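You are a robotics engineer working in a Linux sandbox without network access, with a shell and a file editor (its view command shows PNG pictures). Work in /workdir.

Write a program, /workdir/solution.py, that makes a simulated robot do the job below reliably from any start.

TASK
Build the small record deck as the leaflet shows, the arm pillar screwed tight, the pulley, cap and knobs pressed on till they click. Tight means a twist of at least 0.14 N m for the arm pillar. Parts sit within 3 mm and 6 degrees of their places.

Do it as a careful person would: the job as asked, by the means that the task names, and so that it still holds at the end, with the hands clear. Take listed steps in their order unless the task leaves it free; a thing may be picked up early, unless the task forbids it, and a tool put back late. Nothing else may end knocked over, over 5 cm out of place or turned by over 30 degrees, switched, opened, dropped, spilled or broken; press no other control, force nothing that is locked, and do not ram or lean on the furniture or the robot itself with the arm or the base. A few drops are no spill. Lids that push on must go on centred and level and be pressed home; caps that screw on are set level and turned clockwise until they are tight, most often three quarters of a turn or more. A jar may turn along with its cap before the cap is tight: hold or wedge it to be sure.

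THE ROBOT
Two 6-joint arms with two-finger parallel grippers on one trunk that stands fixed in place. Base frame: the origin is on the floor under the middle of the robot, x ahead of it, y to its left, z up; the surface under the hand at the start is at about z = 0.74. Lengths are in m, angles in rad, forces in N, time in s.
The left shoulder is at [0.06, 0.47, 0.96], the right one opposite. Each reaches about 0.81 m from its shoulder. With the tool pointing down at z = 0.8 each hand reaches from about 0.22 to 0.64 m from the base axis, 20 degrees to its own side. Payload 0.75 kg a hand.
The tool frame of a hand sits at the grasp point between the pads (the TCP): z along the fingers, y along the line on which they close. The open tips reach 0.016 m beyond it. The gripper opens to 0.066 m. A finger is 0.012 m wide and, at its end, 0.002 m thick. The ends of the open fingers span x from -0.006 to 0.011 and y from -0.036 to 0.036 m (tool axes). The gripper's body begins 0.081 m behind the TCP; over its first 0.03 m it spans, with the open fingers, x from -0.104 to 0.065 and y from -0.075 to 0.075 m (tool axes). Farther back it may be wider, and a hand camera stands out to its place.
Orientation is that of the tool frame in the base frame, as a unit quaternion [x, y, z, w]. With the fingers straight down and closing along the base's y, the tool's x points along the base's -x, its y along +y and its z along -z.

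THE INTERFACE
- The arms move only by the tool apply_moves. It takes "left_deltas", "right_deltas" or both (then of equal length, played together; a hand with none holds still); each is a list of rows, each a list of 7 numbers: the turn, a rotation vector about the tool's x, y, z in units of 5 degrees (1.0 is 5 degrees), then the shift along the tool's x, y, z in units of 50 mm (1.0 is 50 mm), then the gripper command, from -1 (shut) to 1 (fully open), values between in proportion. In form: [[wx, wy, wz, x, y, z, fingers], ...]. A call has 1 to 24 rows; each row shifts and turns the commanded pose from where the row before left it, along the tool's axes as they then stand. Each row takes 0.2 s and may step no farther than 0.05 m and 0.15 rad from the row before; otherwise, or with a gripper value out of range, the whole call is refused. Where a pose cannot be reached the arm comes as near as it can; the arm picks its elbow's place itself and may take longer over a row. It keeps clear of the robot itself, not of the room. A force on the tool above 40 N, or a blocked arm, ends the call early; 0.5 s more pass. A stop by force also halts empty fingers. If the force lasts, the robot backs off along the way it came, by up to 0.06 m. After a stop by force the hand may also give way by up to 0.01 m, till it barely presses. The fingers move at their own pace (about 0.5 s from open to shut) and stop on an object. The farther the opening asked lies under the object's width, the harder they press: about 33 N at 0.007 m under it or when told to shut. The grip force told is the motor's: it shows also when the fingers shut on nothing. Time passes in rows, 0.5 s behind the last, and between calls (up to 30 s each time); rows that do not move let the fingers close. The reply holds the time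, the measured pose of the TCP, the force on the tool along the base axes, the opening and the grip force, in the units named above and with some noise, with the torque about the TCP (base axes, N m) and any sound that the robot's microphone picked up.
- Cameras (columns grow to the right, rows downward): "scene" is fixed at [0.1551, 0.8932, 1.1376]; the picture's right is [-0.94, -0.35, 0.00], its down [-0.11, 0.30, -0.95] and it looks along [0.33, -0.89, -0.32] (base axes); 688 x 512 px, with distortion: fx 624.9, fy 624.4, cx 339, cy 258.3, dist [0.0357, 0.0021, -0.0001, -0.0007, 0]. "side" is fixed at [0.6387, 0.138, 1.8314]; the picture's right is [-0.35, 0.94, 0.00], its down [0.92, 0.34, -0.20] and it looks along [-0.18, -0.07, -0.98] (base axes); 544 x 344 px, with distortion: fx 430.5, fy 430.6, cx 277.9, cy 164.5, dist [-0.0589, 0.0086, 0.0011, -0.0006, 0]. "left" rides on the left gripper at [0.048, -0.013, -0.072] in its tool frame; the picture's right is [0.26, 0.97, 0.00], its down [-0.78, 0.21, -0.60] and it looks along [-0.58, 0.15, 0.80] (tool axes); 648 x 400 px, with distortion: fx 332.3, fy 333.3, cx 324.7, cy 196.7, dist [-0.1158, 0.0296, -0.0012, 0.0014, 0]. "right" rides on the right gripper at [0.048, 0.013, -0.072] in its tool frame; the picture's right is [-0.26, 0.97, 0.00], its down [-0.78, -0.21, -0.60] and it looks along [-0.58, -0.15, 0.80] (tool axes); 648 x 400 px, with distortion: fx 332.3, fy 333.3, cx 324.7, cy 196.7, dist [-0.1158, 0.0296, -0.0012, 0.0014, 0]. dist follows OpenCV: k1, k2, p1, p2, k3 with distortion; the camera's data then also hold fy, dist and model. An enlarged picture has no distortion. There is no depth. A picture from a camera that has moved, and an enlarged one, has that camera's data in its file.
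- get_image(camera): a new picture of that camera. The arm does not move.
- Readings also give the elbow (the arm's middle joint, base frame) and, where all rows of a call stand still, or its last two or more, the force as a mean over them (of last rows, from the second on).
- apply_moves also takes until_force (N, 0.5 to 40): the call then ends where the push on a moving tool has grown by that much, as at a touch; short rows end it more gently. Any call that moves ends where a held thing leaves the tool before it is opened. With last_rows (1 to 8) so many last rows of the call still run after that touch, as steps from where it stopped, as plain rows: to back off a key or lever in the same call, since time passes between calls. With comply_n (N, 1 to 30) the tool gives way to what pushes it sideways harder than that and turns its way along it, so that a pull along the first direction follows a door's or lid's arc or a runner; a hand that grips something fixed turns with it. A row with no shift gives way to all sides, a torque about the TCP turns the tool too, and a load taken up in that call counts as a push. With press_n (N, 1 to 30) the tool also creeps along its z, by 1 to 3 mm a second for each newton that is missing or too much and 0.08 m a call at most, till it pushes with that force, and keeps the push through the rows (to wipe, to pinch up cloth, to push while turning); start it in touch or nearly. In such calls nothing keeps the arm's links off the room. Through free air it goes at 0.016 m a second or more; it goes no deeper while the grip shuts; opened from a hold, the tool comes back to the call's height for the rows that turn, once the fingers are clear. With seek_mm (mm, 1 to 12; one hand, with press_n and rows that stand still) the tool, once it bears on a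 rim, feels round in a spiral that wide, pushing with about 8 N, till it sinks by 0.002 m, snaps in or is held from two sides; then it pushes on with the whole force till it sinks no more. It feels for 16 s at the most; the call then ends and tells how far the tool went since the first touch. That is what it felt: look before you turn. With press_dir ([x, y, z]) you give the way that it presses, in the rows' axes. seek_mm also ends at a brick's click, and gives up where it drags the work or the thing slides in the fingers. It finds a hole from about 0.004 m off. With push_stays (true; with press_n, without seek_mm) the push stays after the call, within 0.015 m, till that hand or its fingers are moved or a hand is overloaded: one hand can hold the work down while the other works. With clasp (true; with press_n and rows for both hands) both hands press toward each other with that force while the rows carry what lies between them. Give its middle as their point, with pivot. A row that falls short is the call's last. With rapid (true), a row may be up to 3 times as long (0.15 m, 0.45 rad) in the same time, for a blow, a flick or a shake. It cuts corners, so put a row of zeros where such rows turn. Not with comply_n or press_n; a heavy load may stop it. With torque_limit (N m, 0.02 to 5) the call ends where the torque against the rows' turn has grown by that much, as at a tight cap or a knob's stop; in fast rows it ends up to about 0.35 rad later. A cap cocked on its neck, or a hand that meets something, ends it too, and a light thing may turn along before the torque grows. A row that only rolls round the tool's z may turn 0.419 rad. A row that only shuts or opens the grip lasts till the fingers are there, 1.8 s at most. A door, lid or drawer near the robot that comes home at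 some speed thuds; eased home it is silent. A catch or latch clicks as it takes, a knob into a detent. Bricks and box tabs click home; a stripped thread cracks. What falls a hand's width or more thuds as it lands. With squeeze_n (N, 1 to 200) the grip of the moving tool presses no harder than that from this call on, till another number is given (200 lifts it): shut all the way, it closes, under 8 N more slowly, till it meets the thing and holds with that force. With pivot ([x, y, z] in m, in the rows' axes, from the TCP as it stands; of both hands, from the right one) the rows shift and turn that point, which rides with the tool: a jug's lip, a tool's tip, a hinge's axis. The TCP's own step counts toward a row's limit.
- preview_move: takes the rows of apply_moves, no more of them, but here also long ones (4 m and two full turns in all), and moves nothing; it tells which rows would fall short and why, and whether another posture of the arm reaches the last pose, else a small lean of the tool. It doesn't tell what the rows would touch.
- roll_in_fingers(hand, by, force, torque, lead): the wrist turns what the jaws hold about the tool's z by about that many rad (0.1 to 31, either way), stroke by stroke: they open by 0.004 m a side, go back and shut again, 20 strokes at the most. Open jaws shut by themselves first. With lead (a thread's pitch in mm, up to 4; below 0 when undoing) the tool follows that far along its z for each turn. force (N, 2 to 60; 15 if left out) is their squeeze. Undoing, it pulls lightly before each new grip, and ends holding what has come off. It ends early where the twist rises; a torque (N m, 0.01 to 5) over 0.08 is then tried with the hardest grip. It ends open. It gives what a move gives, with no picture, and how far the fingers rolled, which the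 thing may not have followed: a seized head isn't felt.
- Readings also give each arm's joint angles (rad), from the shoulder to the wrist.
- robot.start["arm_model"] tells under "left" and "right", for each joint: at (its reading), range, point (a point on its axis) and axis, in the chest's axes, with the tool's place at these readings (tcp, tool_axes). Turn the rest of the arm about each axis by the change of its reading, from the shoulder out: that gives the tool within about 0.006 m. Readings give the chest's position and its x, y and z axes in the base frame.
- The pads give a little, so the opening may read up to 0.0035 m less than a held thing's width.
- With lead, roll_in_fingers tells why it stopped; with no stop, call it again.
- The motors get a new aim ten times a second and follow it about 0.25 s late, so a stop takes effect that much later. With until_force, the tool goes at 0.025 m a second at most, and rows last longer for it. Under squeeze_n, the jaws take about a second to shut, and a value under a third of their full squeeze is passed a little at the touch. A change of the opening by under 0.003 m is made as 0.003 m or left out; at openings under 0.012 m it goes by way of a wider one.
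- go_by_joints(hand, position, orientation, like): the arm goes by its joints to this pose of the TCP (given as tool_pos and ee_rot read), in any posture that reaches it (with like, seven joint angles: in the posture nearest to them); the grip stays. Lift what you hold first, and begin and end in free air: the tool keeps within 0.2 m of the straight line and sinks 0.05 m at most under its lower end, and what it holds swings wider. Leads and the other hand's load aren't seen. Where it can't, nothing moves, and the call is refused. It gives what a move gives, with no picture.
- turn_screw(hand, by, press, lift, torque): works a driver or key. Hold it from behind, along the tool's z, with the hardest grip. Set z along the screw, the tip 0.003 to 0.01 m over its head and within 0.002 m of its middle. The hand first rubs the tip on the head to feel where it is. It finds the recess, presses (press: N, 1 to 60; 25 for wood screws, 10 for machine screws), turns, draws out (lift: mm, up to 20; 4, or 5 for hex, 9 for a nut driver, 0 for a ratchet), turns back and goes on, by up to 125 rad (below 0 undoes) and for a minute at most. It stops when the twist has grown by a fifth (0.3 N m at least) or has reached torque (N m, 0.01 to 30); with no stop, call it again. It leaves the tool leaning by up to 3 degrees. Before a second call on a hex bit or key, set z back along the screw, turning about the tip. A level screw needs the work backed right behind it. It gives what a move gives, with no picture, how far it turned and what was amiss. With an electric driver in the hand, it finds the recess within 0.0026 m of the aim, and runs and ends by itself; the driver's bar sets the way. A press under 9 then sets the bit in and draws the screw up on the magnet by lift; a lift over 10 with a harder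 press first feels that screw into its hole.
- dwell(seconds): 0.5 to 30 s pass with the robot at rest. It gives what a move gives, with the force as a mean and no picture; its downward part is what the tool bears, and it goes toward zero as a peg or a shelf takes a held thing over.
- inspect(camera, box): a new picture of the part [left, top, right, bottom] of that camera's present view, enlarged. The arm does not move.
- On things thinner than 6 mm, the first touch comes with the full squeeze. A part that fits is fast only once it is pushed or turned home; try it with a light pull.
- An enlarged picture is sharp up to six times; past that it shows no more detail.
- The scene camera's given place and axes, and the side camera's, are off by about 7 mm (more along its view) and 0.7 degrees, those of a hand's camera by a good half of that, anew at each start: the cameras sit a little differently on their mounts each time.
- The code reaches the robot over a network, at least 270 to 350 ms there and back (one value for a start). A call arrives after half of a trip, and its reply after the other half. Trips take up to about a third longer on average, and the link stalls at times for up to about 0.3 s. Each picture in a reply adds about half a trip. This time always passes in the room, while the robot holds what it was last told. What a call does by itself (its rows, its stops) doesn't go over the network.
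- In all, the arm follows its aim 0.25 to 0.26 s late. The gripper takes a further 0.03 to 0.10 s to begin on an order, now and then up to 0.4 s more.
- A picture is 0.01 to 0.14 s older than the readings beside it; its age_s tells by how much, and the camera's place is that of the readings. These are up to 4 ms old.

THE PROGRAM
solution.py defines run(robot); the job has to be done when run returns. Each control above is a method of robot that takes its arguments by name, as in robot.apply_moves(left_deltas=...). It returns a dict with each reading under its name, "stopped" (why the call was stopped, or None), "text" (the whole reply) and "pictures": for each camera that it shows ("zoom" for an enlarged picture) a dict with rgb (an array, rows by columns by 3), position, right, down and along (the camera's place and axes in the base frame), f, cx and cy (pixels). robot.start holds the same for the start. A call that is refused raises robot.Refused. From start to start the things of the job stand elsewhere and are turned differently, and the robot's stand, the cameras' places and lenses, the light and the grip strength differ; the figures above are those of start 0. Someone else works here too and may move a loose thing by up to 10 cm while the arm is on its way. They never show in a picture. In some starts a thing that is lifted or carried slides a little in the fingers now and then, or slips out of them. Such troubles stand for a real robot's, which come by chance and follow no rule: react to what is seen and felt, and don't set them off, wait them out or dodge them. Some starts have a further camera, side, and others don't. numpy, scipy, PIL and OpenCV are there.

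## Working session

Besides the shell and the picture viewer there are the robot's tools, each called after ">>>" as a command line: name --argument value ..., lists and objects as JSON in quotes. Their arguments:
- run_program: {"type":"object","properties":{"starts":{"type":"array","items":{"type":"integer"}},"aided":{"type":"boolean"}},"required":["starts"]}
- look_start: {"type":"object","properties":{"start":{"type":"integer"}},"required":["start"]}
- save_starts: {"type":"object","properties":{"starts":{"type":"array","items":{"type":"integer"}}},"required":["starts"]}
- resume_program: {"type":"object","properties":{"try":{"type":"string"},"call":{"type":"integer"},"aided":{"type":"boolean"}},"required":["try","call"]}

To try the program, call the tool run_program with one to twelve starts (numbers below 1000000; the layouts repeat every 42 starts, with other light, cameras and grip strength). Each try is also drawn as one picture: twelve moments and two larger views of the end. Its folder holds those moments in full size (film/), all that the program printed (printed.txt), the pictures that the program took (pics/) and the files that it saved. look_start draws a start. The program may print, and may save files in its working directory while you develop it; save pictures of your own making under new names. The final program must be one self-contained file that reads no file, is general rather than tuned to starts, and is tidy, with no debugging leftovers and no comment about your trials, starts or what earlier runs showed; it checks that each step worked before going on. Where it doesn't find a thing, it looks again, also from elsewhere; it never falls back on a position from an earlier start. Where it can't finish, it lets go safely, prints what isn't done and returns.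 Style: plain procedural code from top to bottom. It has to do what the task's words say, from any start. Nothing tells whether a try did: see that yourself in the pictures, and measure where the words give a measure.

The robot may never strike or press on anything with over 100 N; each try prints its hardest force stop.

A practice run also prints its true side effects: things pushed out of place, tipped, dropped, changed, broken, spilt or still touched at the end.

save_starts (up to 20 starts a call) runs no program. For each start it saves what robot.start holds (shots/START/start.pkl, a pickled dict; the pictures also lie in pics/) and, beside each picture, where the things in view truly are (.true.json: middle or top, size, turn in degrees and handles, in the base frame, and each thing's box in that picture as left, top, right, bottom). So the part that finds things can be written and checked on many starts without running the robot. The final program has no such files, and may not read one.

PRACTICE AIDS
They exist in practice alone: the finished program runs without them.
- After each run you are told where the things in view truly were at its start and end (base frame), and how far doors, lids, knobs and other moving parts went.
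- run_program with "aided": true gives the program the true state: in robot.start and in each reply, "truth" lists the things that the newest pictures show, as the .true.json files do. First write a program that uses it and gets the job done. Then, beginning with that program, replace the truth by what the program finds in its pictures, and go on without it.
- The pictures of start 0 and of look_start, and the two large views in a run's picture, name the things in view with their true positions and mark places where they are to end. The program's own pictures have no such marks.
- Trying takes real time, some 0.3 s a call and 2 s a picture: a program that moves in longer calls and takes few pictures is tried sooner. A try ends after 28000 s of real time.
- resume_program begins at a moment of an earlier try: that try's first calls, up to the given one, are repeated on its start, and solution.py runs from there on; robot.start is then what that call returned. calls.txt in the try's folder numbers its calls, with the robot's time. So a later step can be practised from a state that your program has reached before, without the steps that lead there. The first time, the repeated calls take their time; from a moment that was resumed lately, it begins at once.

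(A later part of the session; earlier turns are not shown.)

```bash
cd /workdir && grep -n "fit_mount" src/*.py; sed -n '/^def start_up/,/^def table_points/p' src/g_looking.py | head -62; sed -n 138,228p src/c_vision.py
```

```text
src/g_looking.py:54:def fit_mount(arm, views):
src/g_looking.py:226:        fit_mount(arm, own)
def start_up(robot):
    S.robot, S.reading, S.board, S.parts, S.arms = robot, robot.start, None, [], []
    S.random, S.plinth_sure = np.random.default_rng(0), False
    for n, name in enumerate(("left", "right")):
        arm = SimpleNamespace(name=name, shoulder=SHOULDERS[name], held=None, grasp=None, mishaps=0, opening=FULL_GAP,
                              state=slice(n * len(ARM_SPREADS), (n + 1) * len(ARM_SPREADS)))
        arm.lens = make_view(robot.start["pictures"][name])
        arm.given_mount = arm.mount = inv(read_tool(arm)) @ arm.lens.pose
        S.arms.append(arm)
    take_reading(robot.start)
    for arm in S.arms:
        arm.lag, arm.aim = USUAL_LAG.copy(), arm.q - USUAL_LAG - FRICTION_BAND / 2


def calibrate(camera):
    """Finds the plinth with this camera and then, from many views of it, how far each arm's readings are off."""
    height = TABLE_HEIGHT + BOARD_THICKNESS + PLINTH_TOP
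    S.board, S.calibration = None, np.r_[np.zeros(2 * len(ARM_SPREADS)), 0.49, -0.02, height, 0]
    S.doubt = np.diag(np.r_[ARM_SPREADS, ARM_SPREADS, PLINTH_SPREADS] ** 2)
    coarse = plinth_seen_by(camera)
    S.calibration[PLINTH_STATE] = *coarse[:2, 3], height, heading(coarse[:3, 0])
    loosen_plinth(0, 0)
    views = []
    for arm in S.arms[::-1]:
        poses = [viewpoint(arm, ground_map(bodies()), plinth_pose()[:3, 3], *way) for way in CALIBRATION_VIEWS]
        own = [look_from(arm, T) for T in poses if T is not None]
        fit_mount(arm, own)
        views += own
        for view in own:
            sight_plinth(view)
    scores = [sum(fit_pose(SHAPES["plinth"], plinth_pose() @ turn, [view], stiffness(1 * MM, 0.005), [1 * MM, 0.5 * MM]).score
                  for view in views) for turn in (np.eye(4), END_FOR_END)]
    if scores[1] > scores[0]:
        for state in (S.calibration, S.prior[0]):
            state[-1] += np.pi
        S.sightings = []
    seen_by = [view.arm.name for view in views if sight_plinth(view)]
    note('calibrated', None, None, [], (scores, len(seen_by)))
    if min(seen_by.count(arm.name) for arm in S.arms) < 3:
        raise Setback("the plinth cannot be found")
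    return views


def greenness(colours):
    return np.log((colours[:, 1] + 12) ** 2 / (colours[:, 0] + 12) / (colours[:, 2] + 12))


def green_patch(views):
    """Roughly where the board lies: the pose in which its outline takes in most green ground and least else,
    and as far as that leaves it open, nearest to the plinth."""
    step, height = 6 * MM, plinth_pose()[2, 3] - PLINTH_TOP
    points = np.moveaxis(np.mgrid[0.15:0.9:step, -0.75:0.75:step, height:1], 0, -1)[:, :, 0]
    sums, counts = np.zeros((2,) + points.shape[:2])
    for view in views:
        seen = np.linalg.norm(points - view.pose[:3, 3], axis=2) < 0.6
        seen[seen] = shown(view, points[seen])
        sums[seen] += greenness(sample(level(view, 1), project(view, points[seen])[0] / 2))
        counts[seen] += 1
    tints = sums[counts > 0] / counts[counts > 0]
    chart = np.sign(sums - counts * np.percentile(tints, (40, 95)).mean()).astype(np.float32)
    offsets, options = np.moveaxis(np.mgrid[-50:51, -75:76, 0:1], 0, -1)[:, :, 0] * step, []
    for turn in np.arange(-110, -69, 1.5) * DEG:
def edge_terms(shape, T, view, reach, spacing):
    """Edge candidates of one view, in metres at the object, and how a twist of T moves the model's edges."""
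    edges, pixels, normals, depth = visible_edges(shape, T, view, spacing)
    if len(edges) < 3:
        return None
    size = depth / view.f
    offsets, strengths = edge_candidates(view, pixels, normals, max(reach / np.median(size), 2.5))
    points = carry(T, edges[:, :3])
    slopes = np.stack([((project(view, points + 1e-5 * e)[0] - pixels) * normals).sum(1) for e in np.eye(3)], 1)
    slopes *= size[:, None] / 1e-5
    return SimpleNamespace(offsets=offsets * size[:, None], strengths=strengths, size=size, edges=edges,
                           pixels=pixels, jacobian=np.c_[slopes, np.cross(points - T[:3, 3], slopes)])


def best_matches(term, predicted, width):
    """For each edge point: its likeliest offset, and how good that match is."""
    width = np.maximum(width, 0.8 * term.size)[:, None]
    merit = term.strengths * np.exp(-0.5 * ((term.offsets - predicted[:, None]) / width) ** 2)
    rows, best = np.arange(len(merit)), merit.argmax(1)
    return term.offsets[rows, best], merit[rows, best], width[:, 0]


def stiffness(shift, turn):
    """A prior's information matrix from its spreads along and about the frame's axes."""
    return np.diag(np.r_[np.ones(3) * shift, np.ones(3) * turn] ** -2.0)


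def fit_pose(shape, T, views, prior, widths, anchor=None, spacing=4):
    """Moves T so that the shape's edges meet those in the views, in rounds of narrowing widths."""
    anchor = T if anchor is None else anchor
    result = SimpleNamespace(pose=T, score=0.0, count=0, information=prior, terms=[])
    for width in widths:
        terms = [t for t in (edge_terms(shape, T, v, 2.5 * width, spacing) for v in views) if t]
        if not terms:
            return result
        twist, pull = np.zeros(6), twist_between(T, anchor)
        for narrow in (1, 0.8, 0.6):
            information, gradient, merits = prior.copy(), prior @ pull, []
            for term in terms:
                offsets, merit, used = best_matches(term, term.jacobian @ twist, width * narrow)
                weighted = term.jacobian * (merit / (4 * used ** 2 + (used / MM * used) ** 2 * 8))[:, None]
                information += weighted.T @ term.jacobian
                gradient += weighted.T @ offsets
                merits.append(merit)
            twist = np.linalg.solve(information, gradient)
        T = nudged(T, twist)
        merits = np.concatenate(merits)
        result = SimpleNamespace(pose=T, score=float(merits.mean()), count=len(merits),
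                                 information=information, terms=terms)
    return result


def edge_maps(view, n):
    """Edge strength of a pyramid level across eight directions, spread by about a pixel."""
    if ("edges", n) not in view.cache:
        image = cv2.GaussianBlur(level(view, n).astype(np.float32), (0, 0), 0.6)
        gx, gy = (cv2.Sobel(image, -1, dx, 1 - dx, scale=0.175) for dx in (1, 0))
        light = image.mean(2) + 25
        xx, xy, yy = ((a * b).sum(2) / light for a, b in ((gx, gx), (gx, gy), (gy, gy)))
        maps = []
        for a in np.arange(8) * np.pi / 8:
            across = np.cos(a) ** 2 * xx + np.sin(2 * a) * xy + np.sin(a) ** 2 * yy
            maps.append(np.pad(across * (across / (xx + yy + 1e-6)) ** 3 / (xx + yy + 2.0), 1))
        view.cache["edges", n] = np.array(maps, np.float16)
    return view.cache["edges", n]


def shift_search(shape, T, view, reach, grain, count=1):
    """The best poses among those that T takes as the camera pans; reach and grain are metres at the object."""
    eye = view.pose[:3, 3]
    edges, pixels, normals, depth = visible_edges(shape, T, view, 2)
    if len(edges) < 8:
        return []
    size = np.median(depth) / view.f
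    n = int(np.clip(np.round(np.log2(grain / size)), 0, 4))
    pick = np.linspace(0, len(edges) - 1, min(len(edges), 260)).astype(int)
    half = int(np.ceil(reach / size / 2 ** n))
    maps = edge_maps(view, n)
    bins = np.round(np.arctan2(normals[pick, 1], normals[pick, 0]) / (np.pi / 8)).astype(int) % 8
    spots, steps = np.round(pixels[pick] / 2 ** n).astype(int) + 1, np.arange(-half, half + 1)
    rows = np.clip(spots[:, 1, None] + steps, 0, maps.shape[1] - 1)
    columns = np.clip(spots[:, 0, None] + steps, 0, maps.shape[2] - 1)
    scores = maps[bins[:, None, None], rows[:, :, None], columns[:, None, :]].mean(0, dtype=np.float32)
    peaks = np.argwhere(scores >= cv2.dilate(scores, np.ones((3, 3))))
    peaks = peaks[np.argsort(-scores[peaks[:, 0], peaks[:, 1]])[:count]]
    middle, found = pixels.mean(0), []
    for row, column in peaks:
        pan = swing(*rays(view, [middle, middle + (np.array([column, row]) - half) * 2 ** n]))
        found.append((float(scores[row, column]), frame(eye + pan @ (T[:3, 3] - eye), pan @ T[:3, :3])))
    return found
```

```bash
cd /workdir && ls src && wc -l src/*.py && cat mk py
```

```text
a_geometry.py
b_shapes.py
c_vision.py
d_arms.py
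e_room.py
f_motion.py
g_looking.py
h_parts.py
i_planning.py
j_finding.py
k_handling.py
l_fastening.py
m_room.py
n_job.py
y_dev.py
    93 src/a_geometry.py
   181 src/b_shapes.py
   228 src/c_vision.py
   101 src/d_arms.py
    97 src/e_room.py
   264 src/f_motion.py
   330 src/g_looking.py
   113 src/h_parts.py
   140 src/i_planning.py
   211 src/j_finding.py
   393 src/k_handling.py
   120 src/l_fastening.py
   121 src/m_room.py
   192 src/n_job.py
    70 src/y_dev.py
  2654 total
#!/bin/bash
# mk [extra.py]: builds solution.py from the sources; with an argument adds the dev hooks and that file
cd /workdir
if [ -n "$1" ]; then cat src/[a-w]_*.py src/y_dev.py "$@" > solution.py; else cat src/[a-w]_*.py > solution.py; fi
python3 -m pyflakes solution.py 2>/dev/null | head; python3 -c "import ast;ast.parse(open('solution.py').read())"; wc -l solution.py
#!/bin/bash
cd /workdir; rm -f tmp/a.png; PYTHONPATH=/workdir:$PYTHONPATH OPENBLAS_NUM_THREADS=1 exec python3 "$@"
```

```bash
cd /workdir && cat src/g_looking.py
```

```text
# ---------------------------------------------------------------- looking and calibrating

SIGHT_SLOPE = 27 * DEG  # The middle of what the fingers leave free, as an angle from the tool's axis.
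CALIBRATION_VIEWS = ((0.3, 0, 0.6, 0), (0.27, -0.9, 0.5, 0.35), (0.24, -1.7, 0.3, 0.3), (0.22, 0, 0.95, 0),
                     (0.26, 0.9, 0.5, -0.35), (0.24, 1.7, 0.3, -0.3), (0.2, 0, 0.55, 0))
VIEW_SPREADS = np.r_[[0.3 * MM] * 3, [0.12 * DEG] * 3]


def tool_turned(azimuth, tilt, lean=0.0):
    """The tool's axes with the fingers tilted from straight down toward the azimuth and leant sideways."""
    return rot(EZ * azimuth) @ rot(-EY * tilt) @ rot(EX * lean) @ np.diag([-1.0, 1, -1])


def outlook(arm, tool):
    """What the hand's camera would have before it with the tool at this pose."""
    view = SimpleNamespace(**vars(arm.lens), arm=arm, pan=np.eye(4), carried=[(fingers(arm.gap), np.eye(4))])
    view.carried += [(arm.held.shape, arm.grasp)] if arm.held else []
    place_view(view, tool)
    return view


def shot(arm, points=None):
    """A picture from a hand's camera: its whole view, or an enlarged part round these points."""
    view = outlook(arm, true_tool(arm))
    if points is None:
        picture = listen(S.robot.get_image(camera=arm.name))["pictures"][arm.name]
        arm.q = joints_at(arm, given_camera(picture) @ inv(arm.given_mount), arm.q)
    else:
        pixels, size = project(view, points)[0], np.array(view.rgb.shape[1::-1])
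        half = size / 2 * np.clip((np.ptp(pixels, axis=0) / size).max() * 1.1 + 0.03, 0.25, 0.95)
        middle = np.clip((pixels.min(0) + pixels.max(0)) / 2, half, size - half)
        box = [int(value) for value in np.r_[middle - half, middle + half]]
        picture = listen(S.robot.inspect(camera=arm.name, box=box))["pictures"]["zoom"]
        camera = chain(arm, arm.q)[0] @ arm.given_mount
        arm.q = joints_at(arm, frame(picture["position"], camera[:3, :3]) @ inv(arm.given_mount), arm.q)
        view.pan = frame(R=(inv(chain(arm, arm.q)[0] @ arm.given_mount) @ given_camera(picture))[:3, :3])
    view = SimpleNamespace(**{**vars(view), **vars(make_view(picture)), "q": arm.q})
    place_view(view, true_tool(arm))
    return view


def place_view(view, tool):
    view.tool, view.pose = tool, tool @ view.arm.mount @ view.pan
    view.blockers = [(shape, tool @ T) for shape, T in view.carried]


def facing(view, things):
    """The view with these further things hiding what lies behind them."""
    return SimpleNamespace(**{**vars(view), "blockers": view.blockers + things})


def fit_mount(arm, views):
    """Finds how the camera sits on the hand from its pictures of the open fingers."""
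    views = [SimpleNamespace(**{**vars(view), "pose": arm.given_mount, "blockers": []}) for view in views]
    shape, eye = finger_edges(arm.gap), arm.given_mount[:3, 3]
    lever = np.eye(6)
    lever[:3, 3:] = np.cross(eye, np.eye(3))
    prior = lever.T @ stiffness(3 * MM, 0.25 * DEG) @ lever
    fits = [fit_pose(shape, frame(T[:3, 3]), views, prior, np.array([3, 2, 1, 0.7, 0.5, 0.3]) * MM, np.eye(4))
            for view in views for _, T in shift_search(shape, np.eye(4), view, 10 * MM, 0.7 * MM, 2)]
    arm.mount = inv(max(fits, key=lambda fit: fit.score).pose) @ arm.given_mount


def sighting_slopes(arm, q, point):
    """How a thing at this point, seen from the hand, seems to shift and turn with each term of the calibration."""
    tool, axes, points = chain(arm, q + joint_errors(arm, q, S.calibration))
    joints = np.c_[np.cross(axes, point - points), axes].T
    turns = np.c_[np.cross(tool[:3, :3].T, point - tool[:3, 3]), tool[:3, :3].T].T
    slopes = np.zeros((6, len(S.calibration)))
    slopes[:, arm.state] = np.c_[joints, joints[:, 1:] * gravity_levers(arm, q),
                                 np.r_[tool[:3, :3], np.zeros((3, 3))], turns]
    return slopes


PLINTH_SLOPES = np.c_[np.zeros((6, 2 * len(ARM_SPREADS))), np.eye(6)[:, [0, 1, 2, 5]]]


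def view_jitter(view, point):
    """The covariance that play in the joints adds to a pose measured from the hand."""
    lever = np.eye(6)
    lever[:3, 3:] = np.cross(point - view.tool[:3, 3], np.eye(3))
    return lever @ np.diag(VIEW_SPREADS ** 2) @ lever.T


def solve_calibration():
    """Fits the calibration to all sightings of the plinth; odd ones count for little."""
    mean, prior = S.prior[0], np.linalg.inv(S.prior[1])
    for tolerance in (3000, 300, 30, 30):
        information, gradient = prior.copy(), prior @ (mean - S.calibration)
        for seen in S.sightings:
            miss = twist_between(plinth_pose(), true_tool(seen.arm, seen.q) @ seen.in_hand)
            slopes = PLINTH_SLOPES - sighting_slopes(seen.arm, seen.q, plinth_pose()[:3, 3])
            weighted = slopes.T @ seen.weight / (1 + miss @ seen.weight @ miss / tolerance)
            information, gradient = information + weighted @ slopes, gradient + weighted @ miss
        S.doubt = np.linalg.inv(information)
        S.calibration = S.calibration + S.doubt @ gradient


def loosen_plinth(shift, turn):
    """Allows for the plinth having been moved by about this much since it was last seen."""
    more = np.zeros(len(S.calibration))
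    more[PLINTH_STATE] = shift, shift, 0, turn
    S.doubt = (S.doubt + S.doubt.T) / 2 + np.diag(more ** 2)
    S.prior, S.sightings = (S.calibration.copy(), S.doubt), []


def sight_plinth(view, things=(), least=0.42):
    """Fits the plinth in a view, feeds that into the calibration and lays the view where the plinth says it was."""
    shape, expected = SHAPES["plinth"], plinth_pose()
    place_view(view, true_tool(view.arm, view.q))
    slopes, jitter = PLINTH_SLOPES - sighting_slopes(view.arm, view.q, expected[:3, 3]), view_jitter(view, expected[:3, 3])
    spread, clear = slopes @ S.doubt @ slopes.T + jitter, facing(view, list(things))
    fit = fit_near(shape, expected, clear, spread)
    if S.parts:
        note('plinth', None, fit, [clear], expected)
    if fit.score < least or fit.count < 60:
        return False
    free = fit_pose(shape, fit.pose, [clear], stiffness(10 * MM, 0.1), [0.3 * MM])
    S.sightings = [seen for seen in S.sightings if seen.rgb is not view.rgb] + [SimpleNamespace(
        arm=view.arm, q=view.q, rgb=view.rgb, in_hand=inv(view.tool) @ free.pose,
        weight=np.linalg.inv(np.linalg.inv(free.information) + jitter))]
    solve_calibration()
    place_view(view, plinth_pose() @ inv(fit.pose) @ view.tool)
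    return True


def fit_near(shape, expected, view, spread):
    """The best fit of a shape whose pose is known to within this covariance, from several starting poses."""
    spread = (spread + spread.T) / 2
    prior, starts = np.linalg.inv(spread), [expected]
    levers = (shape.corners ** 2).sum(1)
    reach, farthest = np.sqrt(np.trace(spread[:3, :3]) + np.trace(spread[3:, 3:]) * np.array([levers.mean(), levers.max()]) / 2)
    if farthest > 2.5 * MM:
        count = int(min(60, farthest / (0.5 * MM)))
        variances, axes = np.linalg.eigh(spread[3:, 3:])
        loosest = spread[:, 3:] @ axes[:, 2] / np.sqrt(variances[2])
        draws = np.random.default_rng(0).multivariate_normal(np.zeros(6), spread, count) * 0.7
        draws += np.outer(np.linspace(-2.5, 2.5, count) - draws[:, 3:] @ axes[:, 2] / np.sqrt(variances[2]), loosest)
        found = [hit for draw in draws for hit in shift_search(shape, nudged(expected, draw), view, 2 * reach, min(2 * MM, reach / 4))]
        starts += [T for _, T in sorted(found, key=lambda hit: -hit[0])[:6]]
    widths = np.array([w * MM for w in (4, 2.5, 1.5, 1, 0.7, 0.4, 0.3) if w * MM < 1.5 * reach + 0.5 * MM])
    fits = [fit_pose(shape, T, [view], prior, widths if T is expected else widths[widths < max(1.6 * MM, reach / 4)], expected)
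            for T in starts]
    return max(fits, key=lambda fit: fit.score)


def search_plinth(view, tilt):
    """The best fit of the plinth in this view, whose axes may be off by about `tilt`: round where it stood,
    and turned any way if it has not been seen before."""
    covered, seen, last = any(part.name == "platter" and part.mounted for part in S.parts), S.board is not None, plinth_pose()
    shape, found = PLINTH_WITH_PLATTER if covered else SHAPES["plinth"], []
    for shift in [(x, y, 0) for x in (-0.07, 0, 0.07) for y in (-0.135, -0.045, 0.045, 0.135)]:
        for turn in np.arange(-40, 41, 4) if seen else np.arange(0, 180, 5):
            found += shift_search(shape, shifted(last @ frame(R=rot(EZ * turn * DEG)), shift), view, 0.04, 4 * MM)
    widths, prior = np.array([8, 5, 3, 2, 1.2, 0.8, 0.5]) * MM, stiffness(0.03, (tilt, tilt, 0.1))
    fits = []
    for _, T in sorted(found, key=lambda hit: -hit[0])[:40 if seen else 20]:
        for turn in (0,) if seen else (0, np.pi):
            flat = frame(on_level(view, project(view, T[:3, 3])[0], last[2, 3])[0], rot(EZ * (heading(T[:3, 0]) + turn)))
            fits.append(fit_pose(shape, flat, [view], prior, widths))
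    return max(fits, key=lambda fit: fit.score * min(1, fit.count / 200))


def viewpoint(arm, ground, target, distance, turn, slope, lean=0.0):
    """The free tool pose nearest to one that sees the target from this far, with the line of sight this far
    turned from the arm's own heading and sloped from the vertical."""
    outward, options = heading(target - arm.shoulder), []
    sight = np.array([-np.sin(SIGHT_SLOPE), 0, np.cos(SIGHT_SLOPE)])
    for more_turn in (0, -0.4, 0.4, -0.8, 0.8, -1.3, 1.3):
        for more_slope in np.arange(-0.3, 0.8, 0.1):
            for farther in (0, 0.03, 0.07):
                R = tool_turned(outward + turn + more_turn, slope + more_slope - SIGHT_SLOPE, lean)
                T = frame(target - R @ (arm.mount[:3, 3] + sight * (distance + farther)), R)
                options.append((abs(more_turn) + 2 * abs(more_slope) + 10 * farther, T))
    poses = np.array([T for _, T in sorted(options, key=lambda option: option[0])])
    poses = poses[within_reach(arm, poses, 0.03)]
    poses = poses[clearance(ground, poses, hand_points(FULL_GAP)[0], ROOMY) > 0.012]
    return poses[0] if len(poses) else None


def look_from(arm, T, points=None):
    arm.opening = arm.opening if arm.held else FULL_GAP
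    go(arm, T)
    return shot(arm, points)


def plinth_seen_by(camera):
    """Roughly where the plinth stands, wherever that is, as the scene camera or a hand's camera shows it."""
    for arm in S.arms:
        if arm.name == camera:
            T = viewpoint(arm, ground_map(bodies()), plinth_pose()[:3, 3], 0.38, S.random.uniform(-0.3, 0.3), 0.6)
            return search_plinth(look_from(arm, T), 0.06 if S.board is None else 0.005).pose
    for arm in S.arms:
        park(arm)
    return search_plinth(make_view(S.robot.get_image(camera=camera)["pictures"][camera]), 0.012).pose


def start_up(robot):
    S.robot, S.reading, S.board, S.parts, S.arms = robot, robot.start, None, [], []
    S.random, S.plinth_sure = np.random.default_rng(0), False
    for n, name in enumerate(("left", "right")):
        arm = SimpleNamespace(name=name, shoulder=SHOULDERS[name], held=None, grasp=None, mishaps=0, opening=FULL_GAP,
                              state=slice(n * len(ARM_SPREADS), (n + 1) * len(ARM_SPREADS)))
        arm.lens = make_view(robot.start["pictures"][name])
        arm.given_mount = arm.mount = inv(read_tool(arm)) @ arm.lens.pose
        S.arms.append(arm)
    take_reading(robot.start)
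    for arm in S.arms:
        arm.lag, arm.aim = USUAL_LAG.copy(), arm.q - USUAL_LAG - FRICTION_BAND / 2


def calibrate(camera):
    """Finds the plinth with this camera and then, from many views of it, how far each arm's readings are off."""
    height = TABLE_HEIGHT + BOARD_THICKNESS + PLINTH_TOP
    S.board, S.calibration = None, np.r_[np.zeros(2 * len(ARM_SPREADS)), 0.49, -0.02, height, 0]
    S.doubt = np.diag(np.r_[ARM_SPREADS, ARM_SPREADS, PLINTH_SPREADS] ** 2)
    coarse = plinth_seen_by(camera)
    S.calibration[PLINTH_STATE] = *coarse[:2, 3], height, heading(coarse[:3, 0])
    loosen_plinth(0, 0)
    views = []
    for arm in S.arms[::-1]:
        poses = [viewpoint(arm, ground_map(bodies()), plinth_pose()[:3, 3], *way) for way in CALIBRATION_VIEWS]
        own = [look_from(arm, T) for T in poses if T is not None]
        fit_mount(arm, own)
        views += own
        for view in own:
            sight_plinth(view)
    scores = [sum(fit_pose(SHAPES["plinth"], plinth_pose() @ turn, [view], stiffness(1 * MM, 0.005), [1 * MM, 0.5 * MM]).score
                  for view in views) for turn in (np.eye(4), END_FOR_END)]
    if scores[1] > scores[0]:
        for state in (S.calibration, S.prior[0]):
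            state[-1] += np.pi
        S.sightings = []
    seen_by = [view.arm.name for view in views if sight_plinth(view)]
    note('calibrated', None, None, [], (scores, len(seen_by)))
    if min(seen_by.count(arm.name) for arm in S.arms) < 3:
        raise Setback("the plinth cannot be found")
    return views


def greenness(colours):
    return np.log((colours[:, 1] + 12) ** 2 / (colours[:, 0] + 12) / (colours[:, 2] + 12))


def green_patch(views):
    """Roughly where the board lies: the pose in which its outline takes in most green ground and least else,
    and as far as that leaves it open, nearest to the plinth."""
    step, height = 6 * MM, plinth_pose()[2, 3] - PLINTH_TOP
    points = np.moveaxis(np.mgrid[0.15:0.9:step, -0.75:0.75:step, height:1], 0, -1)[:, :, 0]
    sums, counts = np.zeros((2,) + points.shape[:2])
    for view in views:
        seen = np.linalg.norm(points - view.pose[:3, 3], axis=2) < 0.6
        seen[seen] = shown(view, points[seen])
        sums[seen] += greenness(sample(level(view, 1), project(view, points[seen])[0] / 2))
        counts[seen] += 1
    tints = sums[counts > 0] / counts[counts > 0]
    chart = np.sign(sums - counts * np.percentile(tints, (40, 95)).mean()).astype(np.float32)
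    offsets, options = np.moveaxis(np.mgrid[-50:51, -75:76, 0:1], 0, -1)[:, :, 0] * step, []
    for turn in np.arange(-110, -69, 1.5) * DEG:
        inside = (np.abs(offsets @ rot(EZ * turn))[..., :2] < BOARD.corners.max(0)[:2]).all(2)
        scores = cv2.filter2D(chart, -1, inside.astype(np.float32), borderType=cv2.BORDER_CONSTANT)
        scores -= 1000 * np.linalg.norm(points - plinth_pose()[:3, 3], axis=2)
        options.append((scores.max(), frame(points.reshape(-1, 3)[scores.argmax()], rot(EZ * turn))))
    return max(options, key=lambda option: option[0])[1]


def fit_board(views, before=None):
    """Fits the board's edges near where it was before, or else round the green patch."""
    views = [facing(view, [(SHAPES["plinth"], plinth_pose())]) for view in views]
    prior, widths = stiffness((0.05, 0.05, 0.002), (0.001, 0.001, 0.1)), np.array([10, 6, 3, 1.5, 0.8]) * MM
    best = fit_pose(BOARD, green_patch(views) if before is None else before, views, prior, widths, spacing=12).pose
    S.board = frame(best[:3, 3], rot(EZ * heading(best[:3, 0])))


def shown(view, points):
    pixels, depth = project(view, points)
    seen = in_picture(view, pixels) & (depth > 0.02)
    seen[seen] = unblocked(view, points[seen])
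    return seen


def survey(points, earlier=()):
    """Takes pictures till, with the earlier ones, they show each of these points from near and from several sides."""
    ground, things, options = ground_map(bodies()), bodies()[2:], []

    def covered(view):
        pixels = project(view, points)[0]
        return shown(facing(view, things), points) & in_picture(view, pixels, 30) & (
            np.linalg.norm(points - view.pose[:3, 3], axis=1) < 0.34)

    for target in points[np.unique(np.round(points[:, :2] / 0.09), axis=0, return_index=True)[1]]:
        for arm in S.arms:
            for turn in (-0.8, 0, 0.8) if norm((target - arm.shoulder)[:2]) < 0.72 and not arm.held else ():
                T = viewpoint(arm, ground, target, 0.23, turn + S.random.uniform(-0.2, 0.2), 0.4)
                options += [] if T is None else [(arm, T, covered(outlook(arm, T)))]
    counts, chosen = sum((covered(view) for view in earlier), np.zeros(len(points))), []
    while options:
        gains = [(0.3 ** counts)[seen & (counts < 3)].sum() for _, _, seen in options]
        if max(gains) < min(3.0, 0.03 * len(points)):
            break
        chosen.append(options.pop(int(np.argmax(gains))))
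        counts += chosen[-1][2]
    views = []
    for arm in sorted(S.arms, key=lambda arm: -np.abs(arm.q - PARKED).max()):
        poses = [T for own, T, _ in chosen if own is arm]
        while poses:
            nearest = np.argmin([np.abs((reading_for(arm, T) - arm.q) * (4, 3, 3, 1, 1, 1)).max() for T in poses])
            views.append(look_from(arm, poses.pop(nearest)))
            sight_plinth(views[-1], things[1:])
    return views


def table_points(margin=0.08):
    """Points a little above the ground, on the board and this far beyond its ends."""
    x, y = np.meshgrid(*[np.arange(-half, half + MM, 0.02) for half in (0.39 + margin, 0.17 + margin / 3)])
    points = carry(S.board, np.c_[x.ravel(), y.ravel(), 0 * x.ravel()])
    points[:, 2] = height_at(fixed_ground(), points) + 8 * MM
    return points


def look_round(camera):
    """Calibrates the arms, finds the board and returns views of all that lies round it."""
    views = calibrate(camera)
    for _ in range(2):
        fit_board(views)
        views += survey(table_points(), views)
    fit_board(views)
    return views
```

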